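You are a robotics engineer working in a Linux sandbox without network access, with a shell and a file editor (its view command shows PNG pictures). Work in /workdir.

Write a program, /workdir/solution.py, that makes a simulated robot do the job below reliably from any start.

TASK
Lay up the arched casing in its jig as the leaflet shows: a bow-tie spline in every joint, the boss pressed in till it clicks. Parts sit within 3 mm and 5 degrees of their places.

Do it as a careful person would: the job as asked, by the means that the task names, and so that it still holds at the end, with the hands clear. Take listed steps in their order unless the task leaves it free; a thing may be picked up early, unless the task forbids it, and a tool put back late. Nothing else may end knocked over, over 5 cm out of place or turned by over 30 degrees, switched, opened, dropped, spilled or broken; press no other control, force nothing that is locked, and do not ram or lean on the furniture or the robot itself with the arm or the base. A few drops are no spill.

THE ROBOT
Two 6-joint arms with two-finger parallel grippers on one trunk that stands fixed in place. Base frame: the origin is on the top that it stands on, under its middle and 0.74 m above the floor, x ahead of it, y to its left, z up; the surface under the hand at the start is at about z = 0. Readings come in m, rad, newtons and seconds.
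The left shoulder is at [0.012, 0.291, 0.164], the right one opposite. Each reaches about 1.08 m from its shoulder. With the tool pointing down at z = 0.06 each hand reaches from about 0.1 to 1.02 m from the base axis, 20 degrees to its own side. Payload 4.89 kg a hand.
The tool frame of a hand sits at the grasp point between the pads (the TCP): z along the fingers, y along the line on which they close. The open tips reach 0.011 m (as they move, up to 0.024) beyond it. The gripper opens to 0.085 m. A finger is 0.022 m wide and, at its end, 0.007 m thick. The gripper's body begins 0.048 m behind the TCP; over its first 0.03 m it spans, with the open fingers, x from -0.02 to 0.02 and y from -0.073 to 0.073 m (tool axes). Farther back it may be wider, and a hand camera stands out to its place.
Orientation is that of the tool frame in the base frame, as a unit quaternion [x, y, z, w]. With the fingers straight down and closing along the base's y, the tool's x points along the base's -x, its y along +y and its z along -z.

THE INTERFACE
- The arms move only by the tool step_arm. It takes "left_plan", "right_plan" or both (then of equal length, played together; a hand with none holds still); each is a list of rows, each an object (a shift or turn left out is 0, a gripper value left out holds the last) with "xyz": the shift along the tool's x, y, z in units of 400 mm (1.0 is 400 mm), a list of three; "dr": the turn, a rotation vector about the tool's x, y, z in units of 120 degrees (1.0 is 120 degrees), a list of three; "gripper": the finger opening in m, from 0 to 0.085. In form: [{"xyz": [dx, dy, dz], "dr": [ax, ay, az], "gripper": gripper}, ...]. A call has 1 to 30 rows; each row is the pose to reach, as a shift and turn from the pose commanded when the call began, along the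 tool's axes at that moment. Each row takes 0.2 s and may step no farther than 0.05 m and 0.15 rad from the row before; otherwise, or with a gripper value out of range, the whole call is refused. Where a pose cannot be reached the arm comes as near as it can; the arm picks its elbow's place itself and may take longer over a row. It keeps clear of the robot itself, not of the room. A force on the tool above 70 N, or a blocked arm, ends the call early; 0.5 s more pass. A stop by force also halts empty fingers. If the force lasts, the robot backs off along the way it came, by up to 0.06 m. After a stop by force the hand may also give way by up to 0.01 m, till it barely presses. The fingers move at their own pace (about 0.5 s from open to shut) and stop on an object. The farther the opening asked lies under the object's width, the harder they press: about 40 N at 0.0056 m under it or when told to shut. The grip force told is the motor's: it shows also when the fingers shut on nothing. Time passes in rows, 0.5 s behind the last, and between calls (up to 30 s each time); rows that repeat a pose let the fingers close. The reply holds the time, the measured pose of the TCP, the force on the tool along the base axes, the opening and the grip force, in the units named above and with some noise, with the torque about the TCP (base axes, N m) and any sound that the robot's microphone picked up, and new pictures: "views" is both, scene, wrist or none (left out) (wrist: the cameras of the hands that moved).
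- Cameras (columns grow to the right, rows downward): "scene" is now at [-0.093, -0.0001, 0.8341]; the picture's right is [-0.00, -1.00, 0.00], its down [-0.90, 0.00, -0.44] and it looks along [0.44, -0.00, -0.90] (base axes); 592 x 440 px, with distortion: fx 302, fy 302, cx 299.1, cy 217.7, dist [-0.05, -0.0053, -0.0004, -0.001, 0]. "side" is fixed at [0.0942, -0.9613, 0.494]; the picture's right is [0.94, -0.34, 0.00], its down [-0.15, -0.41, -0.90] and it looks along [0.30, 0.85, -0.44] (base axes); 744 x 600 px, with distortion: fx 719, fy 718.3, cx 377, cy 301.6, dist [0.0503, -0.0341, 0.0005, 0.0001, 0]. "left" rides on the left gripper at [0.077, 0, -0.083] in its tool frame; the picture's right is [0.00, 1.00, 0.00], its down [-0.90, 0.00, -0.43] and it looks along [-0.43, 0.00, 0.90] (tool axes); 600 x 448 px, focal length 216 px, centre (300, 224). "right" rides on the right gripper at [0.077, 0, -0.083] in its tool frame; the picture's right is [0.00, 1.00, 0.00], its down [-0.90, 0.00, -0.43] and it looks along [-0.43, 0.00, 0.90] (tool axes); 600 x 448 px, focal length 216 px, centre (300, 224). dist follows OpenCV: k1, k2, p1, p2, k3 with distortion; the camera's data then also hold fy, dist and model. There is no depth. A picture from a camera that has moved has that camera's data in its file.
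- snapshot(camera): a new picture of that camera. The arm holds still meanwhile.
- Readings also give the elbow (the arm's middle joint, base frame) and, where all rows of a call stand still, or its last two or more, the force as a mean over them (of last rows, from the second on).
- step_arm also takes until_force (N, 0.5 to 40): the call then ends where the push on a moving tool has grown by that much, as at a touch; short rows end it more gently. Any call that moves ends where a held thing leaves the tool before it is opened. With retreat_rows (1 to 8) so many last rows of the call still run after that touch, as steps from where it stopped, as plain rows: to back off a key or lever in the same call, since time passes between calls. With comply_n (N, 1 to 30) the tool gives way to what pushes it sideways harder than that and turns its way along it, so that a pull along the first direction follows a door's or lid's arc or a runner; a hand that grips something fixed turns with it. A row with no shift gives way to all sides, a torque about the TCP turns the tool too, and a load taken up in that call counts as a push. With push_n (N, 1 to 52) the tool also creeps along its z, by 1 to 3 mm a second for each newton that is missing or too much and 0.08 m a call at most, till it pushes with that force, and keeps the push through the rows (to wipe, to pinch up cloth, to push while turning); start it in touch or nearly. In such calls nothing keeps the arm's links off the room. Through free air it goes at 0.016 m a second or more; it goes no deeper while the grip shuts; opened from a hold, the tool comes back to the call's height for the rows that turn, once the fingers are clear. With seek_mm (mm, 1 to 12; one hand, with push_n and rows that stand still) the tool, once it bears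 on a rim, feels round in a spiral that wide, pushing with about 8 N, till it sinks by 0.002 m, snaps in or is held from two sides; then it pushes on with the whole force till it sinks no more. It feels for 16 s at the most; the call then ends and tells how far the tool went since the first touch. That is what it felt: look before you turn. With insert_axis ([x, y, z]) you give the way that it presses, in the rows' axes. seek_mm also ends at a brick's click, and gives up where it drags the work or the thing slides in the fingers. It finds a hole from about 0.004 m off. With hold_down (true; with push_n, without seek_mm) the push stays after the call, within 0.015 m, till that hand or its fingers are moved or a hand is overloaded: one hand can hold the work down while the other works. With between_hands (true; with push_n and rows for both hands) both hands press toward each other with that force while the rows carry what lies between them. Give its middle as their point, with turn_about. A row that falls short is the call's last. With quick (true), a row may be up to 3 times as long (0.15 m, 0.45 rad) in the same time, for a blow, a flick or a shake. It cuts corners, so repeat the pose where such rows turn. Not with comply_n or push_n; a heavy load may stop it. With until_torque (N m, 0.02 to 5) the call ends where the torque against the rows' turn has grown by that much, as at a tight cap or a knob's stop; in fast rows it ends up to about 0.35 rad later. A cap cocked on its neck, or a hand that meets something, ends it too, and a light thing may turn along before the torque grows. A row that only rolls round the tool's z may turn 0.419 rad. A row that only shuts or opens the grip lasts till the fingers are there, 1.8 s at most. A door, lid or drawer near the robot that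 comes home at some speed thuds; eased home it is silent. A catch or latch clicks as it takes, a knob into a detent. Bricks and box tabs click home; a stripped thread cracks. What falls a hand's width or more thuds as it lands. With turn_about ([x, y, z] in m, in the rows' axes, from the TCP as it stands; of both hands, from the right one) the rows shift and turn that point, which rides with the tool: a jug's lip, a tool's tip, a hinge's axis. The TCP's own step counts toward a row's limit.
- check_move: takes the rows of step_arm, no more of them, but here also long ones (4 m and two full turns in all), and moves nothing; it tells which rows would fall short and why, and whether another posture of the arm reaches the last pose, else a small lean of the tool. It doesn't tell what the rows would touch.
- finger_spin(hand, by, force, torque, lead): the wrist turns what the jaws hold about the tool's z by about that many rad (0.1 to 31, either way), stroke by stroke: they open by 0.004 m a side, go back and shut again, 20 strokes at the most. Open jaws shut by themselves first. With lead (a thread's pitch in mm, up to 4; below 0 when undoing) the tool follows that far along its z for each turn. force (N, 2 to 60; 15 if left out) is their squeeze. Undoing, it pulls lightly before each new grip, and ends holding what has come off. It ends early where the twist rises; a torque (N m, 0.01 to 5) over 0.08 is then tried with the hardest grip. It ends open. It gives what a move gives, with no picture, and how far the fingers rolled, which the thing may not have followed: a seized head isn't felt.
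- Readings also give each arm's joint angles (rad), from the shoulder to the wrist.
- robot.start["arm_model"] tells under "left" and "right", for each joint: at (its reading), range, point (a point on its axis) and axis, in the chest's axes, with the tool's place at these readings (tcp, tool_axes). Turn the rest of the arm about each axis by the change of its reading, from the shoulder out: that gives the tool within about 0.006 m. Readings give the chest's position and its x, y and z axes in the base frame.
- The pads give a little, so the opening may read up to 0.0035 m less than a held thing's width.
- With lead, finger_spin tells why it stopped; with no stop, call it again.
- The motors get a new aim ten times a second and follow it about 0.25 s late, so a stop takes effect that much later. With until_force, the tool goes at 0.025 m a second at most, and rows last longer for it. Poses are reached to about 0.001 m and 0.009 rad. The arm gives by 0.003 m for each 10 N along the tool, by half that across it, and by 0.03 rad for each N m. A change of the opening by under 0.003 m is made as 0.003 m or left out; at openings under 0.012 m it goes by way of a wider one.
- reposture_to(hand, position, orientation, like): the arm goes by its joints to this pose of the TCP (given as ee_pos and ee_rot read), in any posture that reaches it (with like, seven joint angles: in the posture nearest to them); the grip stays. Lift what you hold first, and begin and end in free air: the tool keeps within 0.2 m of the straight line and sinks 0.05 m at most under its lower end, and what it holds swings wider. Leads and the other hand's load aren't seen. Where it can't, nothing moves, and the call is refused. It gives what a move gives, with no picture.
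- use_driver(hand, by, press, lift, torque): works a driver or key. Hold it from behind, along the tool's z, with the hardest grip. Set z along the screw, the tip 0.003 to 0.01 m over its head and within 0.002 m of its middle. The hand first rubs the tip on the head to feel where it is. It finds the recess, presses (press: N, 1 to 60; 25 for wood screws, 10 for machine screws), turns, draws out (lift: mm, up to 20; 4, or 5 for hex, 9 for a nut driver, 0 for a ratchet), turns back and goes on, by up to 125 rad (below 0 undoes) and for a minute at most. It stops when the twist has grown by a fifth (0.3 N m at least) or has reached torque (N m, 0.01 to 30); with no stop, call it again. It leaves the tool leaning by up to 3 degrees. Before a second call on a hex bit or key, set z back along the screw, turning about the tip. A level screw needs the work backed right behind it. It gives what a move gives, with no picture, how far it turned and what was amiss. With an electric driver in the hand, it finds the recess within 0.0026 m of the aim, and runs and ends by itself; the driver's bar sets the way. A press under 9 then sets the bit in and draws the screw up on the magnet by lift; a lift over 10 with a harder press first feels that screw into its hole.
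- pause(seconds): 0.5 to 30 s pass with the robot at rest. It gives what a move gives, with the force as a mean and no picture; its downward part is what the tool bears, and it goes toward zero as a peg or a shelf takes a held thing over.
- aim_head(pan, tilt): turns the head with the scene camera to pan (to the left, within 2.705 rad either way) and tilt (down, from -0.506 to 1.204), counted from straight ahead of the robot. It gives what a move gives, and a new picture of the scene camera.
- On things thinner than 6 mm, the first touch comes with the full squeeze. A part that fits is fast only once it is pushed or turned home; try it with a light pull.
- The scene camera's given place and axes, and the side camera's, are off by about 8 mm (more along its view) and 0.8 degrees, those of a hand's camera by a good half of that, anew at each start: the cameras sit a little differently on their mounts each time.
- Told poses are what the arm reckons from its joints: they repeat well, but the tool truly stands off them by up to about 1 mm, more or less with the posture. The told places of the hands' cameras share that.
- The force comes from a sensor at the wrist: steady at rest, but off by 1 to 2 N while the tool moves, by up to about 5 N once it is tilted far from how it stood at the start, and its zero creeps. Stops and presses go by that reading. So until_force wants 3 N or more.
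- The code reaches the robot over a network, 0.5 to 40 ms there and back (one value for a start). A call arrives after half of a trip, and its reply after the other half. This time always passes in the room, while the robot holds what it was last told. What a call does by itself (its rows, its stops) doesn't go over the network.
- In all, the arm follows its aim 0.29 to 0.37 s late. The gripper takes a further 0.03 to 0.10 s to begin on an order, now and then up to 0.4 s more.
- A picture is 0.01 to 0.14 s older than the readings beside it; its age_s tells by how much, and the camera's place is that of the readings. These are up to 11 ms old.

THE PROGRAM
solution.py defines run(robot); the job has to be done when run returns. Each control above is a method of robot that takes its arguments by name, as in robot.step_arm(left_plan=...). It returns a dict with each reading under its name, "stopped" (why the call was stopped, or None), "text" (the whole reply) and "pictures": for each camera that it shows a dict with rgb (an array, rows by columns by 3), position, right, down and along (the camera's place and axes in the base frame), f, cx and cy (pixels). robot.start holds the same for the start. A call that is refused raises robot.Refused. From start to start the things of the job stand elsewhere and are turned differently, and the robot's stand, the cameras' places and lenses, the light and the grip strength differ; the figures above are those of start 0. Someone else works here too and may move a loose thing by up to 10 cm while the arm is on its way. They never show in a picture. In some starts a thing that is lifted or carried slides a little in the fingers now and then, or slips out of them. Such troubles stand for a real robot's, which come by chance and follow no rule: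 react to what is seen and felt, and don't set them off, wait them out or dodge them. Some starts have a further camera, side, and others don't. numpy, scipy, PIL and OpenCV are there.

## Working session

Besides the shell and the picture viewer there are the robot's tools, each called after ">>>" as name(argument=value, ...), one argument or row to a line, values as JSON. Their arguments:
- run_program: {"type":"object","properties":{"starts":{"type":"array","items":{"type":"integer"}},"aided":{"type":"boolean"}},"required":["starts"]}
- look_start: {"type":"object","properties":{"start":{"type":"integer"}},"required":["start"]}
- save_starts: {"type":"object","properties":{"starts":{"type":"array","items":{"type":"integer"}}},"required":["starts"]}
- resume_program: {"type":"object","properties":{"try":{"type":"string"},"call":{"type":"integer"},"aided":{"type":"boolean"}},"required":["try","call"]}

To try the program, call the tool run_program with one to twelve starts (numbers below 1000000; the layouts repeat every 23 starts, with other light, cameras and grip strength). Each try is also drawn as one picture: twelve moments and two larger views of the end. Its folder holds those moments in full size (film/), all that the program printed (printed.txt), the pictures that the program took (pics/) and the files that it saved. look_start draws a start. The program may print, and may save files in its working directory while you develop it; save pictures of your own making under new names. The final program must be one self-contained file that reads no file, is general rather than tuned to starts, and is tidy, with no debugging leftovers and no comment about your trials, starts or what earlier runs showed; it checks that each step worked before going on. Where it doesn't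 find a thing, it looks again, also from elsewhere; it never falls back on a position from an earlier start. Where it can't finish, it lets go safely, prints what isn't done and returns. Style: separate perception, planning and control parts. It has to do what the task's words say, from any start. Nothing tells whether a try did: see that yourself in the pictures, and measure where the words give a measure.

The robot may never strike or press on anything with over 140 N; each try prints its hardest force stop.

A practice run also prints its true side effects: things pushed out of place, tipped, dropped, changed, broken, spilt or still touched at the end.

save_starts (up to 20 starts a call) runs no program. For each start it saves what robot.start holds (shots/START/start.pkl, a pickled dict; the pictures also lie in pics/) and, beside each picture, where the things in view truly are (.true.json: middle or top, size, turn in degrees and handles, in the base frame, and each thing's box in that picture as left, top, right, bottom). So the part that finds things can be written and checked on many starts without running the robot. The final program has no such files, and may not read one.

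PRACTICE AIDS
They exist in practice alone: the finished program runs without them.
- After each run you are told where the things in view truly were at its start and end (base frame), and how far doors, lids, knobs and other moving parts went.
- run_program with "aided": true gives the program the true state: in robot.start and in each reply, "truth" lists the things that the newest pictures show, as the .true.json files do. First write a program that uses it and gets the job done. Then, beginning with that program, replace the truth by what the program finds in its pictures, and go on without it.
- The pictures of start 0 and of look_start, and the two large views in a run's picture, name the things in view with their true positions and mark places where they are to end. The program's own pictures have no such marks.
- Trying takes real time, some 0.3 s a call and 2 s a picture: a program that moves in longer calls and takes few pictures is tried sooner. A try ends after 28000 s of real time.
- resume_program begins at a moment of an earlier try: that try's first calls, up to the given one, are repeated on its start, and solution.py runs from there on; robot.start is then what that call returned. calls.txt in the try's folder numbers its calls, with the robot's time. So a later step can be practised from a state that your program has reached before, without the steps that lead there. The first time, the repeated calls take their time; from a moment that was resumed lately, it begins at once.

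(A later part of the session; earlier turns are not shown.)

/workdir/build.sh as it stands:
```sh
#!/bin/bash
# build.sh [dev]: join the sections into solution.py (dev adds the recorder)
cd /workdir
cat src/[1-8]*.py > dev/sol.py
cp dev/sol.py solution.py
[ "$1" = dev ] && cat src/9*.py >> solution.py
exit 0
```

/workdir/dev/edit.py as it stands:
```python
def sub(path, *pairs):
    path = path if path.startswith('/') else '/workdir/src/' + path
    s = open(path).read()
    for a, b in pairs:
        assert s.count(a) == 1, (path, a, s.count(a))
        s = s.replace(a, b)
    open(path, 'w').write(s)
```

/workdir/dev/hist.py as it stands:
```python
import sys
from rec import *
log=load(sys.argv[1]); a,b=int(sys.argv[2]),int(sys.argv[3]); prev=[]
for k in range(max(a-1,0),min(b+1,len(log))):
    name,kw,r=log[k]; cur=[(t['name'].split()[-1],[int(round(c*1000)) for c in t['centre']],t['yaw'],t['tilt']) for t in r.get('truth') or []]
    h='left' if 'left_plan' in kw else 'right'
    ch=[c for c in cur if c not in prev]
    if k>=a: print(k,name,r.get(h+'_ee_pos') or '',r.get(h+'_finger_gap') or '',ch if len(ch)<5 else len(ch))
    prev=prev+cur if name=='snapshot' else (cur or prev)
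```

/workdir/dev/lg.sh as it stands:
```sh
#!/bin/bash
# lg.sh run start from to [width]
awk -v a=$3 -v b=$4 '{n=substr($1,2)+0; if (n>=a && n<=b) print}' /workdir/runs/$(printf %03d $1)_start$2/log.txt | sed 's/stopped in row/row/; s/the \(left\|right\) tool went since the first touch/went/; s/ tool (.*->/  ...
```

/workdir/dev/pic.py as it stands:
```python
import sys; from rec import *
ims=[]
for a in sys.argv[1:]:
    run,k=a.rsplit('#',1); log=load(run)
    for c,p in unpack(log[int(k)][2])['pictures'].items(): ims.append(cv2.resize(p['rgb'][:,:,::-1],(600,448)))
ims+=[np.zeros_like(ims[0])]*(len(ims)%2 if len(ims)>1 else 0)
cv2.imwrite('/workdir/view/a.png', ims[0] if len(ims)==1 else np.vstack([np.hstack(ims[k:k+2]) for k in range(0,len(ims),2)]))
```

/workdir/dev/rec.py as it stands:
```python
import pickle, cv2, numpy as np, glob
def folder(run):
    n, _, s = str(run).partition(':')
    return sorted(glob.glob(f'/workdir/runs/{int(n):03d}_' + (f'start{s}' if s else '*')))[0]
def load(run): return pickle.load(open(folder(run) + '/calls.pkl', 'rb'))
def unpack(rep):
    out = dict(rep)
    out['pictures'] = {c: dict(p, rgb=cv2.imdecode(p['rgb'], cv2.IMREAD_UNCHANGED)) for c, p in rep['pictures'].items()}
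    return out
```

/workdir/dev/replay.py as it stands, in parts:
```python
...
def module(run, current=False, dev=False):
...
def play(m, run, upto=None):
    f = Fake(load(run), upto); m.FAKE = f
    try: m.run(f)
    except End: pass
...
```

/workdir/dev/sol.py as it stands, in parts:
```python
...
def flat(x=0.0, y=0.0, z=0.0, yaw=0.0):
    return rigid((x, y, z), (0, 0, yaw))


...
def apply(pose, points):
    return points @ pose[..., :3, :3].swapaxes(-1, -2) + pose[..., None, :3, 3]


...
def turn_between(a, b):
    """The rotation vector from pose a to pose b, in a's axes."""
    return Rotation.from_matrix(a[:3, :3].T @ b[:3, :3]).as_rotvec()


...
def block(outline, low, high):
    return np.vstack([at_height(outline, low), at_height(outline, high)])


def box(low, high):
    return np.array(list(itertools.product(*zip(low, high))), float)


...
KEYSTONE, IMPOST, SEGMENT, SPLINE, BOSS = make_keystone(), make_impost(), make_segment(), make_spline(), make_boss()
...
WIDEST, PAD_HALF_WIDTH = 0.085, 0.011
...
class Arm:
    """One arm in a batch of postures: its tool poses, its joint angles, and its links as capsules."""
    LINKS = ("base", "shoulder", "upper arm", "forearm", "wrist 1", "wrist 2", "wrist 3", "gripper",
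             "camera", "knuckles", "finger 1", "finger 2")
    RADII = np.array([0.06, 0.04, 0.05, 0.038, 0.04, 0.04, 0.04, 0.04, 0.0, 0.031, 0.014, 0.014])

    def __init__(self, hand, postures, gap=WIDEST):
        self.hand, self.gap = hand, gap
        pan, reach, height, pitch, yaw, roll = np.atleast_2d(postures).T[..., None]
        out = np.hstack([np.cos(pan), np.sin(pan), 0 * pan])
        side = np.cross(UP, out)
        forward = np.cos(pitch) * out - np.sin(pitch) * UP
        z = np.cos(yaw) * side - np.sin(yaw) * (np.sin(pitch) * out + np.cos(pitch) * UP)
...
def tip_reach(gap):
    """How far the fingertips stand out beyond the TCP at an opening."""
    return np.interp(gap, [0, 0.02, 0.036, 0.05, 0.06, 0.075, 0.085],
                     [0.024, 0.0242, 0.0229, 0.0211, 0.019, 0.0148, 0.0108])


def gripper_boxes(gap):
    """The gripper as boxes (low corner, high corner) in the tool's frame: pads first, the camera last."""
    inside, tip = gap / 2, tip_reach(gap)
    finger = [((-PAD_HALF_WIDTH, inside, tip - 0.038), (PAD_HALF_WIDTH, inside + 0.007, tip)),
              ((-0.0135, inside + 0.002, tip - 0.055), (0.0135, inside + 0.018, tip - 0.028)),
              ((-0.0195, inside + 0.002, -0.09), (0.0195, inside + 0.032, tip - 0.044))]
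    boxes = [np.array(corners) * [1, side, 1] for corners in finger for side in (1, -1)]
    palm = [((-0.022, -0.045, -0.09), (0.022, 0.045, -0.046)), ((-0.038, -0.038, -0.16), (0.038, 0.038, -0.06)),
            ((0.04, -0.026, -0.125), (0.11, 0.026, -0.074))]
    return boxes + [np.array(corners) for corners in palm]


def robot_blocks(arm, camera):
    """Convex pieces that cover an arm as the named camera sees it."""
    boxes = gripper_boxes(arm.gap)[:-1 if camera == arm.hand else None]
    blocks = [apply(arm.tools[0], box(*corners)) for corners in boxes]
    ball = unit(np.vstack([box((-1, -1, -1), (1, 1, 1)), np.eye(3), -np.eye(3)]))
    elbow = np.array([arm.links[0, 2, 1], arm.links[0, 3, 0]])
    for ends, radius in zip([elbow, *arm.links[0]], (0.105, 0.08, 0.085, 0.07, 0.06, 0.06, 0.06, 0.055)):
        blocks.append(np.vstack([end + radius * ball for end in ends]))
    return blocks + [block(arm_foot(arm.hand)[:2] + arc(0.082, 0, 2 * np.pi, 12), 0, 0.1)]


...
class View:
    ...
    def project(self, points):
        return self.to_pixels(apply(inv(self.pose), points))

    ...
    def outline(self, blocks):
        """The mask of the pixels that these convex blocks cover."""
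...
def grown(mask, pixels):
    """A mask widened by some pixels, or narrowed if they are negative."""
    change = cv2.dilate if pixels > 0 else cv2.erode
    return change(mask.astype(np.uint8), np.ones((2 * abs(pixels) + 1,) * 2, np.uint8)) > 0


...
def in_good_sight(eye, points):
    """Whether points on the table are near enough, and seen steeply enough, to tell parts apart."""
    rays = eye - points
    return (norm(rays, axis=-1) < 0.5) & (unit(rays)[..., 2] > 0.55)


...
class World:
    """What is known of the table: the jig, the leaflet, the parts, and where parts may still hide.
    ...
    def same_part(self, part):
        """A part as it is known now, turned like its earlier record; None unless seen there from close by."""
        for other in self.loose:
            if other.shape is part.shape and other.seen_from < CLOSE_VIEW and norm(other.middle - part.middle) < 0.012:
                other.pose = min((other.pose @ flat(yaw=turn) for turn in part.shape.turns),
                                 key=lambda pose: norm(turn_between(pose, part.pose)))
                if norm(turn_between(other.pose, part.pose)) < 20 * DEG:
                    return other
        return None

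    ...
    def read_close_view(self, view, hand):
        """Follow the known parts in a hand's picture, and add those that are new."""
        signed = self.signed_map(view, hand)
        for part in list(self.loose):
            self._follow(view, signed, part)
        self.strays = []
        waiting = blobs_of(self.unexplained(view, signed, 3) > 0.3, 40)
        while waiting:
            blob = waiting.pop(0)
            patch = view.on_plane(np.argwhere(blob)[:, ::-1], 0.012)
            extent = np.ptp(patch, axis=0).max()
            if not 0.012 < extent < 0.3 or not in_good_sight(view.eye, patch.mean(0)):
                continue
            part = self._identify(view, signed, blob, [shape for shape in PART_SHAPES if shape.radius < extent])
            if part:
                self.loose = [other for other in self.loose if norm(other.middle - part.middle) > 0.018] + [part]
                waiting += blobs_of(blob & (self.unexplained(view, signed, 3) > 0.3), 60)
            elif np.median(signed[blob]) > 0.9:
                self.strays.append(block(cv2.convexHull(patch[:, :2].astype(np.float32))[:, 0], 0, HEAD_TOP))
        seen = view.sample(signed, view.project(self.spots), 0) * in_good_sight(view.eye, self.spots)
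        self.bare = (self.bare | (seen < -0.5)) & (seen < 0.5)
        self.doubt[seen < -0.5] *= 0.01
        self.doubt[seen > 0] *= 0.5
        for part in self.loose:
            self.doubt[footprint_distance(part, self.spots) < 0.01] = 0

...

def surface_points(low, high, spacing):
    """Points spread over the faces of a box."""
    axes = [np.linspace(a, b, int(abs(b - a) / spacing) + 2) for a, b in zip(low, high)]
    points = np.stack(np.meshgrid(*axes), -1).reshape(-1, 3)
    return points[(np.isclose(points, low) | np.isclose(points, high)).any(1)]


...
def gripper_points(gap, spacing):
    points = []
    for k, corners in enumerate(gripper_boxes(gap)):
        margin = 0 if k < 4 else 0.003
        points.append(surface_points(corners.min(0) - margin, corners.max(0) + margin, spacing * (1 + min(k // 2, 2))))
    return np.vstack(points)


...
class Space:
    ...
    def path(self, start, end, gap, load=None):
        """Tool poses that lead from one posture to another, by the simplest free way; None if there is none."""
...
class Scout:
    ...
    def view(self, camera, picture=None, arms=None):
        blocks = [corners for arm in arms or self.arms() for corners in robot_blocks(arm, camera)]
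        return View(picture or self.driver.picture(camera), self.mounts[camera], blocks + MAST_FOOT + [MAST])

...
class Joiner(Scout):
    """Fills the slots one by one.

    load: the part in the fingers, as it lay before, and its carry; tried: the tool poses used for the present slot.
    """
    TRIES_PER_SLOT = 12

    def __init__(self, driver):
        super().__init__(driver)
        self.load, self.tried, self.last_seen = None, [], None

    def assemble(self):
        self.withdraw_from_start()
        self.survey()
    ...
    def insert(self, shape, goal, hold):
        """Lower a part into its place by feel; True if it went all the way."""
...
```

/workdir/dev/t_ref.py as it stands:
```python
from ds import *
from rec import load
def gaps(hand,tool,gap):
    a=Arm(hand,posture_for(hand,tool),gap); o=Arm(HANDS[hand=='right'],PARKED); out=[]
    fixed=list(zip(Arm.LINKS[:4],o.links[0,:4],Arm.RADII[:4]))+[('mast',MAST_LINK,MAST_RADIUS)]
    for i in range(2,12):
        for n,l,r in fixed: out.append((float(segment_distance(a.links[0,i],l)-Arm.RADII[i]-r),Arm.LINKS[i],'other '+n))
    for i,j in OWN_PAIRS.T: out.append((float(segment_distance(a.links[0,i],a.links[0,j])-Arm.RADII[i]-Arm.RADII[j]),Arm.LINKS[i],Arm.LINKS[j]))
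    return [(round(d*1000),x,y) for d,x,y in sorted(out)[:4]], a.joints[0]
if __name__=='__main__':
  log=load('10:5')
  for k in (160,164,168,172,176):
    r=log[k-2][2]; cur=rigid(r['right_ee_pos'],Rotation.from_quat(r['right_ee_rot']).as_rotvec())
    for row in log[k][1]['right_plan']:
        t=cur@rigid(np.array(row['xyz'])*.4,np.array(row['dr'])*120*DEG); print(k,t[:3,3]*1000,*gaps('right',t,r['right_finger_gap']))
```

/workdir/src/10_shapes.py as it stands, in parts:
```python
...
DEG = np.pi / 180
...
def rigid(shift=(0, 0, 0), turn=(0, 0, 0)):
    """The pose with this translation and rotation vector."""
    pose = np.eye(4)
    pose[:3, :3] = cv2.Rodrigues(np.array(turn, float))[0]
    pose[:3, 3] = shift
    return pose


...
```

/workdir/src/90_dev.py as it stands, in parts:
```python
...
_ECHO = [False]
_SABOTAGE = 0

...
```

```bash
cd /workdir/dev; cat > t_stray.py <<'E'
import sys; sys.path.insert(0,'.')
from replay import *
run=sys.argv[1]; m=module(run); f=m.World.read_close_view; out=[]
def g(w,view,hand):
    f(w,view,hand)
    if w.strays:
        img=np.clip(view.light**(1/2.2)-10,0,255).astype(np.uint8).copy()
        for c in w.strays:
            px=view.project(c[:len(c)//2]+[0,0,0.012]); cv2.polylines(img,[np.round(px).astype(np.int32)],True,(255,0,0),1)
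            x,y=px.mean(0).astype(int); x=np.clip(x,75,525); y=np.clip(y,75,373)
            crop=cv2.resize(img[y-75:y+75,x-75:x+75],None,fx=1.33,fy=1.33); cv2.putText(crop,f'{run}#{m.FAKE.k}',(2,12),0,0.4,(255,255,0))
            out.append(crop); print(m.FAKE.k,c.min(0)[:2].round(3),c.max(0)[:2].round(3))
m.World.read_close_view=g
play(m,run,int(sys.argv[2]) if sys.argv[2:] else None)
pickle.dump(out,open(f'/tmp/strays_{run}.pkl','wb'))
E
(python t_stray.py 11:14 210 > /tmp/a.txt &  python t_stray.py 11:19 170 > /tmp/b.txt; wait); tail -n 30 /tmp/a.txt /tmp/b.txt; python - <<'E'
import pickle,numpy as np,cv2
o=pickle.load(open('/tmp/strays_11:14.pkl','rb'))[-12:]+pickle.load(open('/tmp/strays_11:19.pkl','rb'))[-12:]
while len(o)%6: o.append(o[0]*0)
cv2.imwrite('/workdir/view/a.png',np.vstack([np.hstack(o[i:i+6]) for i in range(0,len(o),6)])[...,::-1])
E
```

```text
==> /tmp/a.txt <==
31 [ 0.23  -0.171] [ 0.271 -0.156]
31 [ 0.075 -0.06 ] [ 0.12 -0.02]
31 [ 0.178 -0.365] [ 0.236 -0.307]
31 [ 0.232 -0.166] [ 0.271 -0.153]
31 [ 0.233 -0.174] [ 0.27  -0.158]
31 [ 0.259 -0.175] [ 0.27 -0.16]
31 [ 0.235 -0.17 ] [ 0.272 -0.156]
31 [ 0.231 -0.175] [ 0.269 -0.163]
33 [0.342 0.366] [0.352 0.378]
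36 [ 0.733 -0.523] [ 0.763 -0.433]
39 [ 0.233 -0.168] [ 0.282 -0.152]
44 [ 0.228 -0.167] [ 0.275 -0.151]
47 [0.164 0.047] [0.178 0.052]
49 [ 0.494 -0.539] [ 0.684 -0.523]
49 [ 0.746 -0.219] [0.76  0.002]
49 [ 0.744 -0.524] [ 0.759 -0.418]
57 [0.746 0.237] [0.762 0.457]
57 [0.746 0.528] [0.762 0.561]
98 [ 0.737 -0.516] [ 0.751 -0.451]
142 [0.367 0.391] [0.377 0.403]
200 [0.169 0.448] [0.213 0.469]
203 [0.17  0.447] [0.228 0.472]
206 [0.207 0.45 ] [0.266 0.484]
replay ends at 211

==> /tmp/b.txt <==
31 [ 0.1   -0.001] [0.174 0.102]
31 [ 0.324 -0.393] [ 0.361 -0.294]
31 [ 0.051 -0.185] [ 0.081 -0.169]
31 [0.252 0.29 ] [0.307 0.328]
36 [-0.019 -0.325] [ 0.014 -0.3  ]
60 [ 0.738 -0.527] [ 0.751 -0.435]
106 [0.18 0.05] [0.184 0.063]
152 [0.179 0.05 ] [0.183 0.063]
156 [-0.066  0.071] [-0.044  0.075]
replay ends at 171
```

View /workdir/view/a.png

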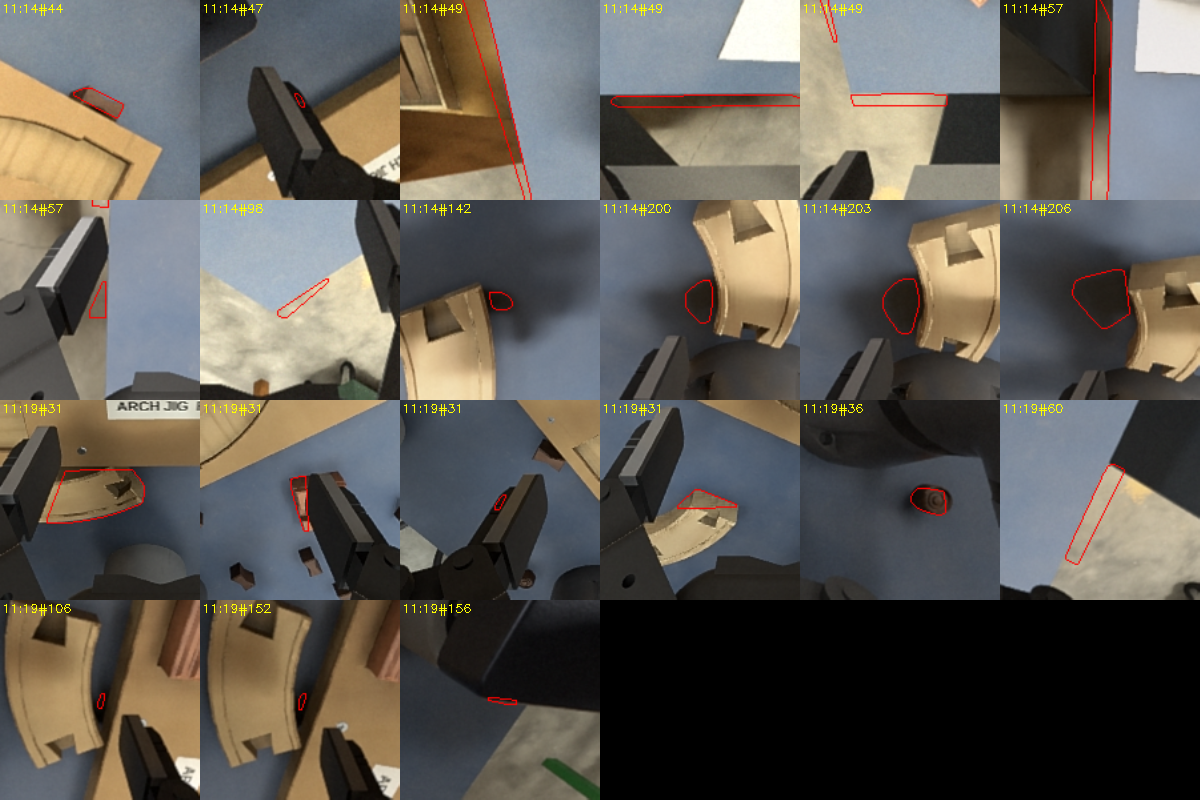

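```bash
cd /workdir/dev; cat > t_stray2.py <<'E'
import sys; sys.path.insert(0,'.')
from replay import *
run=sys.argv[1]; m=module(run); f=m.World.read_close_view; out=[]; P={}
def g(w,view,hand):
    f(w,view,hand); blue=np.median(w.blue[hand])
    for c in w.strays:
        mask=view.outline([c[:len(c)//2]+[0,0,0.012]])>0
        if mask.any() and c[:,0].max()<0.72: print(m.FAKE.k,c.mean(0)[:2].round(2),'excess',round(np.median(view.warmth[mask])-blue,2),'blue',round(blue,2))
    for p in w.loose:
        mask=m.grown(view.outline(p.blocks),-1)&~view.covered
        if mask.sum()>60 and m.in_good_sight(view.eye,p.middle): P.setdefault(p.shape.name,[]).append(np.median(view.warmth[mask])-blue)
m.World.read_close_view=g
play(m,run,int(sys.argv[2]) if sys.argv[2:] else None)
for k,v in P.items(): print(k,np.percentile(v,[0,10,50]).round(2))
E
(python t_stray2.py 11:14 210 > /tmp/a.txt &  python t_stray2.py 11:19 170 > /tmp/b.txt; wait); cat /tmp/a.txt /tmp/b.txt
```

```text
31 [ 0.25 -0.16] excess 0.59 blue -0.19
31 [ 0.09 -0.04] excess 0.99 blue -0.19
31 [ 0.21 -0.33] excess 0.84 blue -0.18
31 [ 0.25 -0.16] excess 0.55 blue -0.18
31 [ 0.25 -0.16] excess 0.6 blue -0.17
31 [ 0.26 -0.17] excess 0.53 blue -0.13
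31 [ 0.25 -0.16] excess 0.59 blue -0.16
31 [ 0.25 -0.17] excess 0.52 blue -0.15
33 [0.35 0.37] excess 0.66 blue -0.15
39 [ 0.26 -0.16] excess 0.54 blue -0.15
44 [ 0.25 -0.16] excess 0.63 blue -0.15
47 [0.17 0.05] excess 0.35 blue -0.15
49 [ 0.58 -0.53] excess 1.04 blue -0.15
142 [0.37 0.4 ] excess 0.47 blue -0.17
200 [0.19 0.46] excess 0.45 blue -0.17
203 [0.21 0.46] excess 0.5 blue -0.17
206 [0.24 0.47] excess 0.42 blue -0.17
replay ends at 211
keystone [0.79 0.83 0.92]
spline [0.51 0.56 0.62]
segment [0.56 0.58 0.62]
impost [0.43 0.67 0.86]
boss [0.6  0.61 0.64]
31 [0.13 0.04] excess 0.8 blue -0.27
31 [ 0.34 -0.34] excess 0.81 blue -0.26
31 [ 0.07 -0.18] excess 0.63 blue -0.26
31 [0.29 0.31] excess 0.64 blue -0.27
36 [-0.   -0.31] excess 0.65 blue -0.19
106 [0.18 0.06] excess 0.43 blue -0.19
152 [0.18 0.06] excess 0.46 blue -0.17
156 [-0.05  0.07] excess 0.4 blue -0.17
replay ends at 171
segment [0.61 0.63 0.75]
spline [0.55 0.56 0.64]
keystone [0.74 0.76 0.83]
impost [0.81 0.81 0.85]
boss [0.63 0.63 0.63]
```

```bash
cd /workdir/dev; cat > t_ref2.py <<'E'
from t_ref import *
import glob,pickle,re
for f in sorted(glob.glob('/workdir/runs/0*_start*'))[-26:]:
    try: log=pickle.load(open(f+'/calls.pkl','rb'))
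    except Exception: continue
    for k,(n,kw,r) in enumerate(log):
        if n!='check_move': continue
        h='left' if 'left_plan' in kw else 'right'
        j=k-1
        while log[j][0]!='step_arm': j-=1
        p=log[j][2]; cur=rigid(p[h+'_ee_pos'],Rotation.from_quat(p[h+'_ee_rot']).as_rotvec())
        row=kw[h+'_plan'][-1]; t=cur@rigid(np.array(row['xyz'])*.4,np.array(row['dr'])*120*DEG)
        g,q=gaps(h,t,p[h+'_finger_gap']); bad='fall short' in r['text']
        if bad or g[0][0]<50: print(f[-11:],k,h[0],'BAD' if bad else 'ok ',(t[:3,3]*1000).round(),g[:3],re.findall(r'(\d+) mm',r['text'])[:3] if bad else '')
        if bad and k==0: print(r['text'])
log=load('11:5')
print([r['text'] for n,kw,r in log if n=='check_move' and 'fall short' in r['text']][0])
E
python t_ref2.py
```

```text
/009_start1 322 r ok  [ 199. -549.   38.] [(47, 'wrist 1', 'base'), (50, 'wrist 2', 'upper arm'), (59, 'wrist 1', 'upper arm')] 
010_start10 264 l ok  [ 199. -430.   36.] [(46, 'knuckles', 'other base'), (54, 'gripper', 'other base'), (57, 'finger 1', 'other base')] 
010_start11 165 r ok  [193. 350.  30.] [(45, 'knuckles', 'other base'), (48, 'finger 2', 'other base'), (66, 'camera', 'other base')] 
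010_start11 324 l ok  [ 180. -369.   32.] [(47, 'gripper', 'other base'), (47, 'knuckles', 'other base'), (59, 'finger 2', 'other base')] 
010_start13 153 r ok  [204. 367.  28.] [(48, 'knuckles', 'other base'), (54, 'gripper', 'other base'), (56, 'wrist 3', 'other base')] 
010_start13 269 l ok  [ 181. -355.   38.] [(40, 'knuckles', 'other base'), (50, 'gripper', 'other base'), (52, 'finger 2', 'other base')] 
010_start14 96 l ok  [ 206. -351.   29.] [(48, 'knuckles', 'other base'), (61, 'gripper', 'other base'), (63, 'wrist 3', 'other base')] 
/010_start5 160 r BAD [195. 354.  32.] [(38, 'knuckles', 'other base'), (44, 'finger 2', 'other base'), (71, 'camera', 'other base')] []
/010_start5 164 r BAD [194. 355.  33.] [(37, 'knuckles', 'other base'), (43, 'finger 1', 'other base'), (73, 'gripper', 'other base')] []
/010_start5 168 r BAD [196. 373.  32.] [(35, 'knuckles', 'other base'), (41, 'finger 2', 'other base'), (65, 'camera', 'other base')] []
/010_start5 172 r BAD [196. 372.  32.] [(35, 'knuckles', 'other base'), (41, 'finger 1', 'other base'), (68, 'gripper', 'other base')] []
/010_start5 176 r ok  [194. 350.  24.] [(48, 'finger 2', 'other base'), (52, 'knuckles', 'other base'), (92, 'camera', 'other base')] 
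/010_start6 193 r BAD [218. 397.  32.] [(38, 'knuckles', 'other base'), (52, 'wrist 3', 'other upper arm'), (53, 'finger 1', 'other base')] []
/010_start6 197 r BAD [219. 396.  31.] [(39, 'knuckles', 'other base'), (53, 'finger 2', 'other base'), (54, 'wrist 3', 'other upper arm')] []
/010_start6 295 l ok  [ 183. -317.   35.] [(48, 'knuckles', 'other base'), (61, 'gripper', 'other base'), (64, 'wrist 3', 'other base')] 
/010_start8 155 r ok  [110. 284.  31.] [(44, 'knuckles', 'other base'), (45, 'finger 2', 'other base'), (76, 'gripper', 'other base')] 
/010_start8 274 l ok  [ 204. -413.   39.] [(38, 'knuckles', 'other base'), (50, 'finger 1', 'other base'), (55, 'gripper', 'other base')] 
/010_start9 161 r BAD [178. 333.  32.] [(35, 'knuckles', 'other base'), (44, 'finger 2', 'other base'), (58, 'camera', 'other base')] []
/010_start9 165 r BAD [178. 332.  32.] [(35, 'knuckles', 'other base'), (44, 'finger 1', 'other base'), (66, 'gripper', 'other base')] []
/010_start9 169 r ok  [178. 328.  26.] [(49, 'finger 2', 'other base'), (49, 'knuckles', 'other base'), (74, 'camera', 'other base')] 
011_start14 122 l ok  [ 206. -349.   27.] [(49, 'knuckles', 'other base'), (62, 'gripper', 'other base'), (64, 'wrist 3', 'other base')] 
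011_start14 300 r ok  [ 283. -316.   37.] [(49, 'wrist 1', 'base'), (49, 'wrist 2', 'upper arm'), (59, 'wrist 1', 'upper arm')] 
011_start17 163 r ok  [ 87. 263.  32.] [(42, 'knuckles', 'other base'), (54, 'finger 2', 'other base'), (67, 'wrist 2', 'other mast')] 
011_start17 297 l ok  [  59. -277.   32.] [(49, 'knuckles', 'other base'), (57, 'gripper', 'other base'), (60, 'finger 2', 'other base')] 
011_start18 72 r ok  [ 235. -284.   48.] [(49, 'camera', 'upper arm'), (58, 'camera', 'shoulder'), (71, 'wrist 1', 'base')] 
011_start18 289 r ok  [  41. -573.   33.] [(46, 'wrist 1', 'base'), (52, 'wrist 2', 'upper arm'), (59, 'wrist 1', 'upper arm')] 
011_start19 79 r ok  [ 167. -557.   30.] [(42, 'camera', 'shoulder'), (44, 'camera', 'upper arm'), (55, 'camera', 'base')] 
011_start19 286 r ok  [ 310. -453.   35.] [(47, 'wrist 1', 'base'), (49, 'wrist 2', 'upper arm'), (58, 'wrist 1', 'upper arm')] 
/011_start2 78 r ok  [ 235. -229.   27.] [(48, 'wrist 1', 'base'), (49, 'wrist 2', 'upper arm'), (59, 'wrist 1', 'upper arm')] 
/011_start2 160 l ok  [311. 469.  29.] [(47, 'wrist 1', 'base'), (48, 'wrist 2', 'upper arm'), (58, 'wrist 1', 'upper arm')] 
011_start21 152 r ok  [206. 360.  32.] [(40, 'knuckles', 'other base'), (52, 'finger 2', 'other base'), (71, 'gripper', 'other base')] 
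011_start22 78 l ok  [  34. -288.   32.] [(43, 'finger 2', 'other base'), (46, 'knuckles', 'other base'), (73, 'gripper', 'other base')] 
011_start22 158 r ok  [228. 404.  31.] [(44, 'knuckles', 'other base'), (57, 'finger 2', 'other base'), (81, 'gripper', 'other base')] 
/011_start5 58 l ok  [ 123. -284.   32.] [(47, 'knuckles', 'other base'), (59, 'finger 2', 'other base'), (63, 'gripper', 'other base')] 
/011_start5 161 r BAD [195. 358.  31.] [(39, 'knuckles', 'other base'), (45, 'finger 2', 'other base'), (68, 'camera', 'other base')] []
/011_start5 164 r BAD [195. 359.  32.] [(39, 'knuckles', 'other base'), (45, 'finger 1', 'other base'), (73, 'gripper', 'other base')] []
/011_start5 167 r BAD [193. 345.  32.] [(41, 'knuckles', 'other base'), (47, 'finger 2', 'other base'), (73, 'camera', 'other base')] []
/011_start5 170 r BAD [193. 345.  32.] [(41, 'knuckles', 'other base'), (47, 'finger 1', 'other base'), (77, 'gripper', 'other base')] []
right hand would fall short: row 2 (row 2: the arm would meet the robot's body; short by 0.016 m and 0.0 rad; no clear posture reaches the last pose from here; it does with the tool turned by [0.0, 0.227, 0.14] rad about the base axes)
```

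```bash
cd /workdir/dev; cp -r ../src src_v11; python - <<'E'
from edit import sub
sub('20_robot.py',
('''def gripper_boxes(gap):
    """The gripper as boxes (low corner, high corner) in the tool's frame: pads first, the camera last."""
    inside, tip = gap / 2, tip_reach(gap)
    finger = [((-PAD_HALF_WIDTH, inside, tip - 0.038), (PAD_HALF_WIDTH, inside + 0.007, tip)),
              ((-0.0135, inside + 0.002, tip - 0.055), (0.0135, inside + 0.018, tip - 0.028)),
              ((-0.0195, inside + 0.002, -0.09), (0.0195, inside + 0.032, tip - 0.044))]
    boxes = [np.array(corners) * [1, side, 1] for corners in finger for side in (1, -1)]
    palm = [((-0.022, -0.045, -0.09), (0.022, 0.045, -0.046)), ((-0.038, -0.038, -0.16), (0.038, 0.038, -0.06)),
            ((0.04, -0.026, -0.125), (0.11, 0.026, -0.074))]
    return boxes + [np.array(corners) for corners in palm]
''','''def gripper_blocks(gap):
    """The gripper as eight-cornered blocks in the tool's frame: the two tapering fingers first, the camera last."""
    inside, tip = gap / 2, tip_reach(gap)
    finger = box((-PAD_HALF_WIDTH, inside, tip), (PAD_HALF_WIDTH, inside + 0.007, tip - 0.044))
    finger[1::2] = box((-0.0145, inside, tip), (0.0145, inside + 0.031, tip - 0.044))[1::2]
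    knuckle = box((-0.0195, inside + 0.002, -0.09), (0.0195, inside + 0.032, tip - 0.044))
    return [corners * [1, side, 1] for corners in (finger, knuckle) for side in (1, -1)] + [
        box((-0.022, -0.045, -0.09), (0.022, 0.045, -0.046)), box((-0.038, -0.038, -0.16), (0.038, 0.038, -0.06)),
        box((0.04, -0.026, -0.125), (0.11, 0.026, -0.074))]
'''),
('''    boxes = gripper_boxes(arm.gap)[:-1 if camera == arm.hand else None]
    blocks = [apply(arm.tools[0], box(*corners)) for corners in boxes]
''','''    blocks = [apply(arm.tools[0], corners) for corners in gripper_blocks(arm.gap)[:-1 if camera == arm.hand else None]]
'''),
('0.0, 0.031, 0.014','0.0, 0.033, 0.014'))
sub('50_plan.py',
('''def surface_points(low, high, spacing):
    """Points spread over the faces of a box."""
    axes = [np.linspace(a, b, int(abs(b - a) / spacing) + 2) for a, b in zip(low, high)]
    points = np.stack(np.meshgrid(*axes), -1).reshape(-1, 3)
    return points[(np.isclose(points, low) | np.isclose(points, high)).any(1)]
''','''def surface_points(corners, spacing):
    """Points spread over the faces of an eight-cornered block."""
    shares = np.array(list(itertools.product(*(np.linspace(0, 1, int(side / spacing) + 2) for side in np.ptp(corners, 0)))))
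    shares = shares[((shares == 0) | (shares == 1)).any(1)]
    return np.abs(shares[:, None] - box((1, 1, 1), (0, 0, 0))).prod(2) @ corners
'''),
('''    points = []
    for k, corners in enumerate(gripper_boxes(gap)):
        margin = 0 if k < 4 else 0.003
        points.append(surface_points(corners.min(0) - margin, corners.max(0) + margin, spacing * (1 + min(k // 2, 2))))
    return np.vstack(points)
''','''    """Points on the gripper: close-set on the fingers, sparser and with a margin on the rest."""
    blocks = gripper_blocks(gap)
    return np.vstack([surface_points(corners, spacing) for corners in blocks[:2]]
                     + [surface_points(box(corners.min(0) - 0.003, corners.max(0) + 0.003), 3 * spacing)
                        for corners in blocks[2:]])
'''))
sub('40_world.py',
('elif np.median(signed[blob]) > 0.9:','elif np.median(view.warmth[blob]) > np.median(self.blue[hand]) + 0.52:'),
('''                other.pose = min((other.pose @ flat(yaw=turn) for turn in part.shape.turns),
''','''                turns = [turn_between(other.pose, part.pose)[2]] if part.shape is BOSS else []
                other.pose = min((other.pose @ flat(yaw=turn) for turn in [*turns, *part.shape.turns]),
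'''))
sub('70_job.py',('TRIES_PER_SLOT = 12','TRIES_PER_SLOT = 20'))
E
cd ..; ./build.sh dev; cd dev; python - <<'E'
import sol as S, numpy as np
p=S.gripper_points(0.066,0.004); print(p.shape,p.min(0),p.max(0)); q=S.surface_points(S.gripper_blocks(0.066)[0],0.004); print(len(q), q[:12])
E
(python t_plan.py 0 1 2 3 4 5 6 7 8 9 10 11 > /tmp/a.txt & python t_plan.py 12 13 14 15 16 17 18 19 20 21 22 > /tmp/b.txt; wait); cat /tmp/a.txt /tmp/b.txt
```

```text
(2064, 3) [-0.041 -0.068 -0.163] [0.113   0.068   0.01732]
514 [[-0.011       0.033       0.01732   ]
 [-0.01129167  0.033       0.01365333]
 [-0.01158333  0.033       0.00998667]
 [-0.011875    0.033       0.00632   ]
 [-0.01216667  0.033       0.00265333]
 [-0.01245833  0.033      -0.00101333]
 [-0.01275     0.033      -0.00468   ]
 [-0.01304167  0.033      -0.00834667]
 [-0.01333333  0.033      -0.01201333]
 [-0.013625    0.033      -0.01568   ]
 [-0.01391667  0.033      -0.01934667]
 [-0.01420833  0.033      -0.02301333]]
0 11 impr30:3 [shift spl [ 0.21 -0.44]>[ 0.33 -0.32] l10:4]
1 10 [shift spl [ 0.21 -0.46]>[ 0.37 -0.52] r30:5]
2 9 [drag seg [0.19 0.45]>[0.32 0.49] l23:7]
3 10 keyl10:5 segl30:4
4 10 [shift spl [ 0.14 -0.53]>[ 0.29 -0.65] r30:5]
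5 12 impr30:3 [drag seg [0.19 0.38]>[0.32 0.36] l23:7] [shift spl [ 0.22 -0.56]>[ 0.35 -0.54] r10:2]
6 12 [drag seg [0.21 0.38]>[0.33 0.4 ] r0:4] [shift spl [0.1  0.01]>[ 0.32 -0.22] l20:5]
7 12 [shift spl [ 0.03 -0.28]>[ 0.32 -0.22] l10:3]
8 11 segr30:4 splr0:4 [shift spl [ 0.2  -0.42]>[ 0.36 -0.29] r38:6]
9 11 [drag seg [0.19 0.37]>[0.31 0.41] l23:7]
10 12 segr20:3 [shift spl [ 0.2  -0.43]>[ 0.34 -0.25] l20:4]
11 11 segr30:4 [shift spl [ 0.2 -0.5]>[ 0.36 -0.54] r20:5] bosr30:3
12 9 
13 8 impr20:6 spll10:6
14 12 [drag spl [ 0.26 -0.15]>[ 0.32 -0.22] l0:3]
15 10 splr10:7 [shift spl [ 0.23 -0.5 ]>[ 0.38 -0.42] r20:5]
16 9 segl20:3
17 10 segr10:2!P1 [drag seg [0.11 0.29]>[0.1  0.21] r0:7] spll10:5
18 9 splr10:7 bosr20:3
19 10 impr20:5 [drag spl [ 0.17 -0.15]>[ 0.12 -0.16] r0:4] bosr30:3
20 12 
21 13 segr10:9!P1 [shift spl [ 0.18 -0.47]>[ 0.38 -0.39] r30:5] [shift spl [ 0.14 -0.56]>[ 0.35 -0.56] r38:6]
22 10 impl30:5 segr30:6 segl20:5
```

```bash
cd /workdir; sed -i 's/^_SABOTAGE = 0$/_SABOTAGE = 0.2/' src/90_dev.py; ./build.sh dev; sed -i 's/^_SABOTAGE = 0.2$/_SABOTAGE = 0/' src/90_dev.py; grep -n "^_SABOTAGE" solution.py
```

```text
1972:_SABOTAGE = 0.2
```

>>> run_program(
  starts=[14,19,12,16],
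  aided=true,
)

```text
start 14: the program ran to its end; ended at 587 s after 350 calls; force stops 0; side effects: none; picture: runs/012_start14/film.png
truly, at the start (base frame, m): tapered keystone middle [0.103, -0.068, 0.015], turned 68.0 degrees; reeded impost block middle [0.206, -0.351, 0.011], turned 79.0 degrees; reeded impost block middle [0.612, -0.386, 0.011], turned 45.0 degrees; curved casing segment middle [0.518, 0.475, 0.011], turned 149.0 degrees; curved casing segment middle [0.217, 0.42, 0.011], turned -180.0 degrees; curved casing segment middle [0.422, 0.358, 0.011], turned -8.0 degrees; curved casing segment middle [0.243, 0.58, 0.011], turned 18.0 degrees; bow-tie spline middle [0.105, -0.195, 0.012], turned 93.0 degrees; bow-tie spline middle [0.255, -0.15, 0.012], turned -90.0 degrees; bow-tie spline middle [0.458, -0.204, 0.012], turned 143.0 degrees; bow-tie spline middle [0.519, -0.158, 0.012], turned 23.0 degrees; bow-tie spline middle [0.284, -0.321, 0.012], turned 102.0 degrees; bow-tie spline middle [0.417, -0.28, 0.012], turned 54.0 degrees; round walnut boss middle [0.372, -0.399, 0.01], turned 136.0 degrees; leaflet middle [0.619, 0.104, 0.133], turned -93.0 degrees
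truly, at the end (base frame, m): tapered keystone middle [0.422, 0.07, 0.033], turned -90.0 degrees; reeded impost block middle [0.232, 0.224, 0.029], turned -90.0 degrees; reeded impost block middle [0.232, -0.084, 0.029], turned -90.0 degrees; curved casing segment middle [0.387, -0.004, 0.029], turned -119.0 degrees; curved casing segment middle [0.387, 0.143, 0.029], turned -61.0 degrees; curved casing segment middle [0.308, -0.071, 0.029], turned -160.0 degrees; curved casing segment middle [0.308, 0.211, 0.029], turned -20.0 degrees; bow-tie spline middle [0.356, -0.048, 0.042], turned -49.0 degrees; bow-tie spline middle [0.408, 0.094, 0.042], turned -170.0 degrees; bow-tie spline middle [0.408, 0.045, 0.042], turned -9.0 degrees; bow-tie spline middle [0.256, -0.085, 0.042], turned -90.0 degrees; bow-tie spline middle [0.356, 0.187, 0.042], turned 49.0 degrees; bow-tie spline middle [0.256, 0.224, 0.042], turned 91.0 degrees; round walnut boss middle [0.445, 0.07, 0.05], turned 74.0 degrees
The casing is laid up, and the boss is home.
350 calls 726 s real 33 s cpu SAB; #48 a part slipped out of the fingers; SAB; #179 a part slipped out of the fingers; SAB; #303 a part slipped out of the fingers

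start 19: the program ran to its end; ended at 938 s after 529 calls; force stops 0; side effects: none; picture: runs/012_start19/film.png
truly, at the start (base frame, m): tapered keystone middle [0.358, -0.349, 0.015], turned -20.0 degrees; reeded impost block middle [0.163, -0.549, 0.011], turned 113.0 degrees; reeded impost block middle [0.555, -0.425, 0.011], turned 1.0 degrees; curved casing segment middle [0.149, 0.064, 0.011], turned 102.0 degrees; curved casing segment middle [0.286, 0.355, 0.011], turned 68.0 degrees; curved casing segment middle [0.556, 0.308, 0.011], turned -122.0 degrees; curved casing segment middle [0.419, 0.438, 0.011], turned -80.0 degrees; bow-tie spline middle [0.204, -0.431, 0.012], turned 13.0 degrees; bow-tie spline middle [0.197, -0.281, 0.012], turned 13.0 degrees; bow-tie spline middle [0.464, -0.426, 0.012], turned 148.0 degrees; bow-tie spline middle [0.338, -0.544, 0.012], turned -79.0 degrees; bow-tie spline middle [0.172, -0.152, 0.012], turned -152.0 degrees; bow-tie spline middle [0.309, -0.454, 0.012], turned -2.0 degrees; round walnut boss middle [-0.003, -0.316, 0.01], turned -175.0 degrees; leaflet middle [0.61, -0.067, 0.133], turned -90.0 degrees; glued panel middle [0.4, -0.88, 0.07], turned 0.0 degrees
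truly, at the end (base frame, m): tapered keystone middle [0.422, -0.03, 0.033], turned -90.0 degrees; reeded impost block middle [0.232, 0.124, 0.029], turned -90.0 degrees; reeded impost block middle [0.232, -0.184, 0.029], turned -90.0 degrees; curved casing segment middle [0.387, 0.044, 0.029], turned -61.0 degrees; curved casing segment middle [0.308, -0.171, 0.029], turned -160.0 degrees; curved casing segment middle [0.308, 0.111, 0.029], turned -20.0 degrees; curved casing segment middle [0.388, -0.103, 0.029], turned -119.0 degrees; bow-tie spline middle [0.356, -0.147, 0.042], turned 130.0 degrees; bow-tie spline middle [0.256, -0.184, 0.042], turned -90.0 degrees; bow-tie spline middle [0.409, -0.054, 0.042], turned -8.0 degrees; bow-tie spline middle [0.358, 0.003, 0.042], turned -83.0 degrees; bow-tie spline middle [0.357, 0.087, 0.042], turned -130.0 degrees; bow-tie spline middle [0.256, 0.124, 0.042], turned 91.0 degrees; round walnut boss middle [-0.003, -0.316, 0.01], turned -175.0 degrees
Stopped: at the top left spline, the fingers did not shut on the part.
Not done: top left spline, boss.
529 calls 999 s real 56 s cpu SAB; #88 a part slipped out of the fingers; SAB; #134 a part slipped out of the fingers; #145 a part slipped out of the fingers; #150 there is no room for the fingers; #195 a part slipped out of the fingers; #217 there is no room for the fingers; SAB; #244 a part slipped out of the fingers; SAB; #313 a part slipped out of the fingers; #356 no spline can be reached; #358 no spline can be reached; #360 no spline can be reached; #362 no spline can be reached; #364 no spline can be reached; #366 no spline can be reached; #368 no spline can be reached; #370 no spline can be reached; #396 no spline

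start 12: the program ran to its end; ended at 662 s after 368 calls; force stops 0; side effects: none; picture: runs/012_start12/film.png
truly, at the start (base frame, m): tapered keystone middle [0.157, -0.262, 0.015], turned 131.0 degrees; reeded impost block middle [0.306, -0.563, 0.011], turned -65.0 degrees; reeded impost block middle [0.53, -0.393, 0.011], turned -84.0 degrees; curved casing segment middle [0.04, 0.169, 0.011], turned -172.0 degrees; curved casing segment middle [0.203, 0.33, 0.011], turned 76.0 degrees; curved casing segment middle [0.405, 0.266, 0.011], turned -31.0 degrees; curved casing segment middle [0.545, 0.37, 0.011], turned 102.0 degrees; bow-tie spline middle [0.273, -0.33, 0.012], turned 13.0 degrees; bow-tie spline middle [0.43, -0.314, 0.012], turned 135.0 degrees; bow-tie spline middle [0.623, -0.36, 0.012], turned -32.0 degrees; bow-tie spline middle [0.324, -0.405, 0.012], turned 57.0 degrees; bow-tie spline middle [0.259, -0.44, 0.012], turned 173.0 degrees; bow-tie spline middle [0.539, -0.257, 0.012], turned 122.0 degrees; round walnut boss middle [0.354, -0.312, 0.01], turned -62.0 degrees; leaflet middle [0.603, 0.005, 0.133], turned -89.0 degrees
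truly, at the end (base frame, m): tapered keystone middle [0.422, -0.029, 0.033], turned -90.0 degrees; reeded impost block middle [0.232, -0.184, 0.029], turned -90.0 degrees; reeded impost block middle [0.232, 0.124, 0.029], turned -90.0 degrees; curved casing segment middle [0.387, -0.104, 0.029], turned -119.0 degrees; curved casing segment middle [0.387, 0.045, 0.029], turned -60.0 degrees; curved casing segment middle [0.308, -0.171, 0.029], turned -160.0 degrees; curved casing segment middle [0.307, 0.111, 0.029], turned -20.0 degrees; bow-tie spline middle [0.256, 0.124, 0.042], turned 90.0 degrees; bow-tie spline middle [0.256, -0.184, 0.042], turned -90.0 degrees; bow-tie spline middle [0.408, -0.054, 0.042], turned 170.0 degrees; bow-tie spline middle [0.356, -0.147, 0.042], turned -50.0 degrees; bow-tie spline middle [0.355, 0.088, 0.042], turned 49.0 degrees; bow-tie spline middle [0.408, -0.005, 0.042], turned 10.0 degrees; round walnut boss middle [0.445, -0.029, 0.05], turned -167.0 degrees
The casing is laid up, and the boss is home.
368 calls 781 s real 32 s cpu SAB; #95 a part slipped out of the fingers; SAB; #122 a part slipped out of the fingers; SAB; #154 a part slipped out of the fingers; SAB; #211 a part slipped out of the fingers

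start 16: the program ran to its end; ended at 259 s after 140 calls; force stops 0; side effects: none; picture: runs/012_start16/film.png
truly, at the start (base frame, m): tapered keystone middle [0.343, -0.471, 0.015], turned 104.0 degrees; reeded impost block middle [0.383, -0.238, 0.011], turned 54.0 degrees; reeded impost block middle [0.621, -0.238, 0.011], turned 70.0 degrees; curved casing segment middle [0.206, 0.374, 0.011], turned 1.0 degrees; curved casing segment middle [0.235, 0.544, 0.011], turned 138.0 degrees; curved casing segment middle [0.482, 0.371, 0.011], turned -130.0 degrees; curved casing segment middle [0.455, 0.524, 0.011], turned -114.0 degrees; bow-tie spline middle [0.248, -0.238, 0.012], turned 37.0 degrees; bow-tie spline middle [0.116, -0.298, 0.012], turned 153.0 degrees; bow-tie spline middle [0.478, -0.301, 0.012], turned 82.0 degrees; bow-tie spline middle [0.125, 0.006, 0.012], turned -154.0 degrees; bow-tie spline middle [0.279, -0.348, 0.012], turned 180.0 degrees; bow-tie spline middle [0.45, -0.42, 0.012], turned 105.0 degrees; round walnut boss middle [0.364, -0.321, 0.01], turned -54.0 degrees; leaflet middle [0.606, 0.057, 0.133], turned -94.0 degrees
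truly, at the end (base frame, m): tapered keystone middle [0.422, 0.071, 0.033], turned -90.0 degrees; reeded impost block middle [0.232, -0.084, 0.029], turned -90.0 degrees; reeded impost block middle [0.321, -0.131, 0.048], turned -156.0 degrees; curved casing segment middle [0.206, 0.374, 0.011], turned 1.0 degrees; curved casing segment middle [0.235, 0.544, 0.011], turned 138.0 degrees; curved casing segment middle [0.482, 0.371, 0.011], turned -130.0 degrees; curved casing segment middle [0.455, 0.524, 0.011], turned -114.0 degrees; bow-tie spline middle [0.248, -0.238, 0.012], turned 37.0 degrees; bow-tie spline middle [0.116, -0.298, 0.012], turned 153.0 degrees; bow-tie spline middle [0.478, -0.301, 0.012], turned 82.0 degrees; bow-tie spline middle [0.125, 0.006, 0.012], turned -154.0 degrees; bow-tie spline middle [0.279, -0.348, 0.012], turned 180.0 degrees; bow-tie spline middle [0.45, -0.42, 0.012], turned 105.0 degrees; round walnut boss middle [0.364, -0.321, 0.01], turned -54.0 degrees
Stopped: at the left impost, no impost can be reached.
Not done: left impost, lower right segment, upper right segment, lower left segment, upper left segment, bottom right spline, middle right spline, top right spline, bottom left spline, middle left spline, top left spline, boss.
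140 calls 338 s real 21 s cpu #43 a part is not where it was; #69 a part slipped out of the fingers; SAB; #98 a part slipped out of the fingers; #102 no impost can be reached; #104 no impost can be reached; #106 no impost can be reached; #108 no impost can be reached; #110 no impost can be reached; #112 no impost can be reached; #114 no impost can be reached; #116 no impost can be reached; #118 no impost can be reached; #120 no impost can be reached; #122 no impost can be reached; #124 no impost can be reached; #126 no impost can be reached; #128 no impost can be reached; #130 no impost can be reached; #132 no impost can b
```

```bash
cd /workdir/dev; ./lg.sh 12 16 88 106 200; python hist.py 12:16 92 104 | cut -c1-200; echo; ./lg.sh 12 19 335 400 200 | head -70;  python pic.py '12:16#100' '12:16#102' '12:19#356' '12:19#358'
```

```text
#88 inspect right impost [ 0.3 -0.3 -0.3]mm [0.2 0. 0.1]deg True
#88 == left impost t=166.5
#88 SEAT impost (621.0,-237.7,-0.0 yaw70.0 tilt0.0) right w0.06 cost 0.0 lean 0 -> (232.3,224.0,18.0 yaw-90.0 tilt0.0)
#92 look right 12 known, lacking [] strays 0
#97 SABOTAGE
#97 step_arm {} ['heard: thud'] [0.2831, -0.1051, 0.2198] [0.7, -0.1, -0.1] 0.0
#97 TRAVEL FAILED
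#98 SETBACK a part slipped out of the fingers
#98 FIND MISSING ['impost'] [ 0.3 -0.1 0.2]
#100 look right 11 known, lacking ['impost'] strays 1
#100 on jig impost: (334.8,-122.3,-1.3 yaw113.3 tilt3.2)
#102 look right 12 known, lacking [] strays 1
#102 SETBACK no impost can be reached
#104 look right 12 known, lacking [] strays 1
#104 SETBACK no impost can be reached
#106 look right 12 known, lacking [] strays 1
#106 SETBACK no impost can be reached
92 snapshot   []
93 step_arm [0.6207, -0.2391, 0.0624] 0.0733 []
94 step_arm [0.621, -0.2389, 0.0274] 0.0733 []
95 step_arm [0.6211, -0.239, 0.0277] 0.0601 [('block', [621, -239, 11], 70.0, 0)]
96 step_arm [0.6205, -0.239, 0.088] 0.0601 [('block', [620, -239, 71], 70.0, 0)]
97 step_arm [0.2831, -0.1051, 0.2198]  [('block', [321, -131, 48], -156.0, 90)]
98 step_arm [0.2833, -0.1059, 0.2602]  []
99 step_arm [0.3432, -0.071, 0.1207] 0.0853 []
100 snapshot   []
101 step_arm [0.3354, -0.0539, 0.107] 0.0853 []
102 snapshot   []
103 step_arm [0.3956, -0.0881, 0.107] 0.0853 []
104 snapshot   []

#340 look left 3 known, lacking [] strays 0
#347 hold [0.1 0. 0.1]mm [ 0. 0.1 -0. ]deg
#347 goal [-0.4 -0.3 0.4]mm [ 0. -0.1 0.2]deg
#351 insert True [-0.2 0.1 -0.2]mm [-0. -0.1 -0. ]deg
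#354 inspect middle left spline [ 0.3 -0.5 0.1]mm [ 0. 0. -0.]deg True
#354 == top left spline t=621.0
#356 look left 2 known, lacking [] strays 0
#356 SETBACK no spline can be reached
#358 look left 2 known, lacking [] strays 0
#358 SETBACK no spline can be reached
#360 look left 2 known, lacking [] strays 0
#360 SETBACK no spline can be reached
#362 look left 2 known, lacking [] strays 0
#362 SETBACK no spline can be reached
#364 look left 2 known, lacking [] strays 0
#364 SETBACK no spline can be reached
#366 look left 2 known, lacking [] strays 0
#366 SETBACK no spline can be reached
#368 look left 2 known, lacking [] strays 0
#368 SETBACK no spline can be reached
#370 look left 1 known, lacking ['spline'] strays 0
#370 SETBACK no spline can be reached
#370 FIND MISSING ['spline'] None
#376 look right 1 known, lacking ['spline'] strays 0
#378 look right 1 known, lacking ['spline'] strays 0
#381 look right 1 known, lacking ['spline'] strays 0
#385 look right 1 known, lacking ['spline'] strays 0
#388 look right 1 known, lacking ['spline'] strays 0
#392 look right 1 known, lacking ['spline'] strays 0
#392 on jig spline: False
#394 look right 1 known, lacking ['spline'] strays 0
#394 on jig spline: (474.1,-213.9,41.8 yaw-1.7 tilt83.2)
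#396 look right 1 known, lacking ['spline'] strays 0
#396 SETBACK no spline can be reached
#396 FIND MISSING ['spline'] None
```

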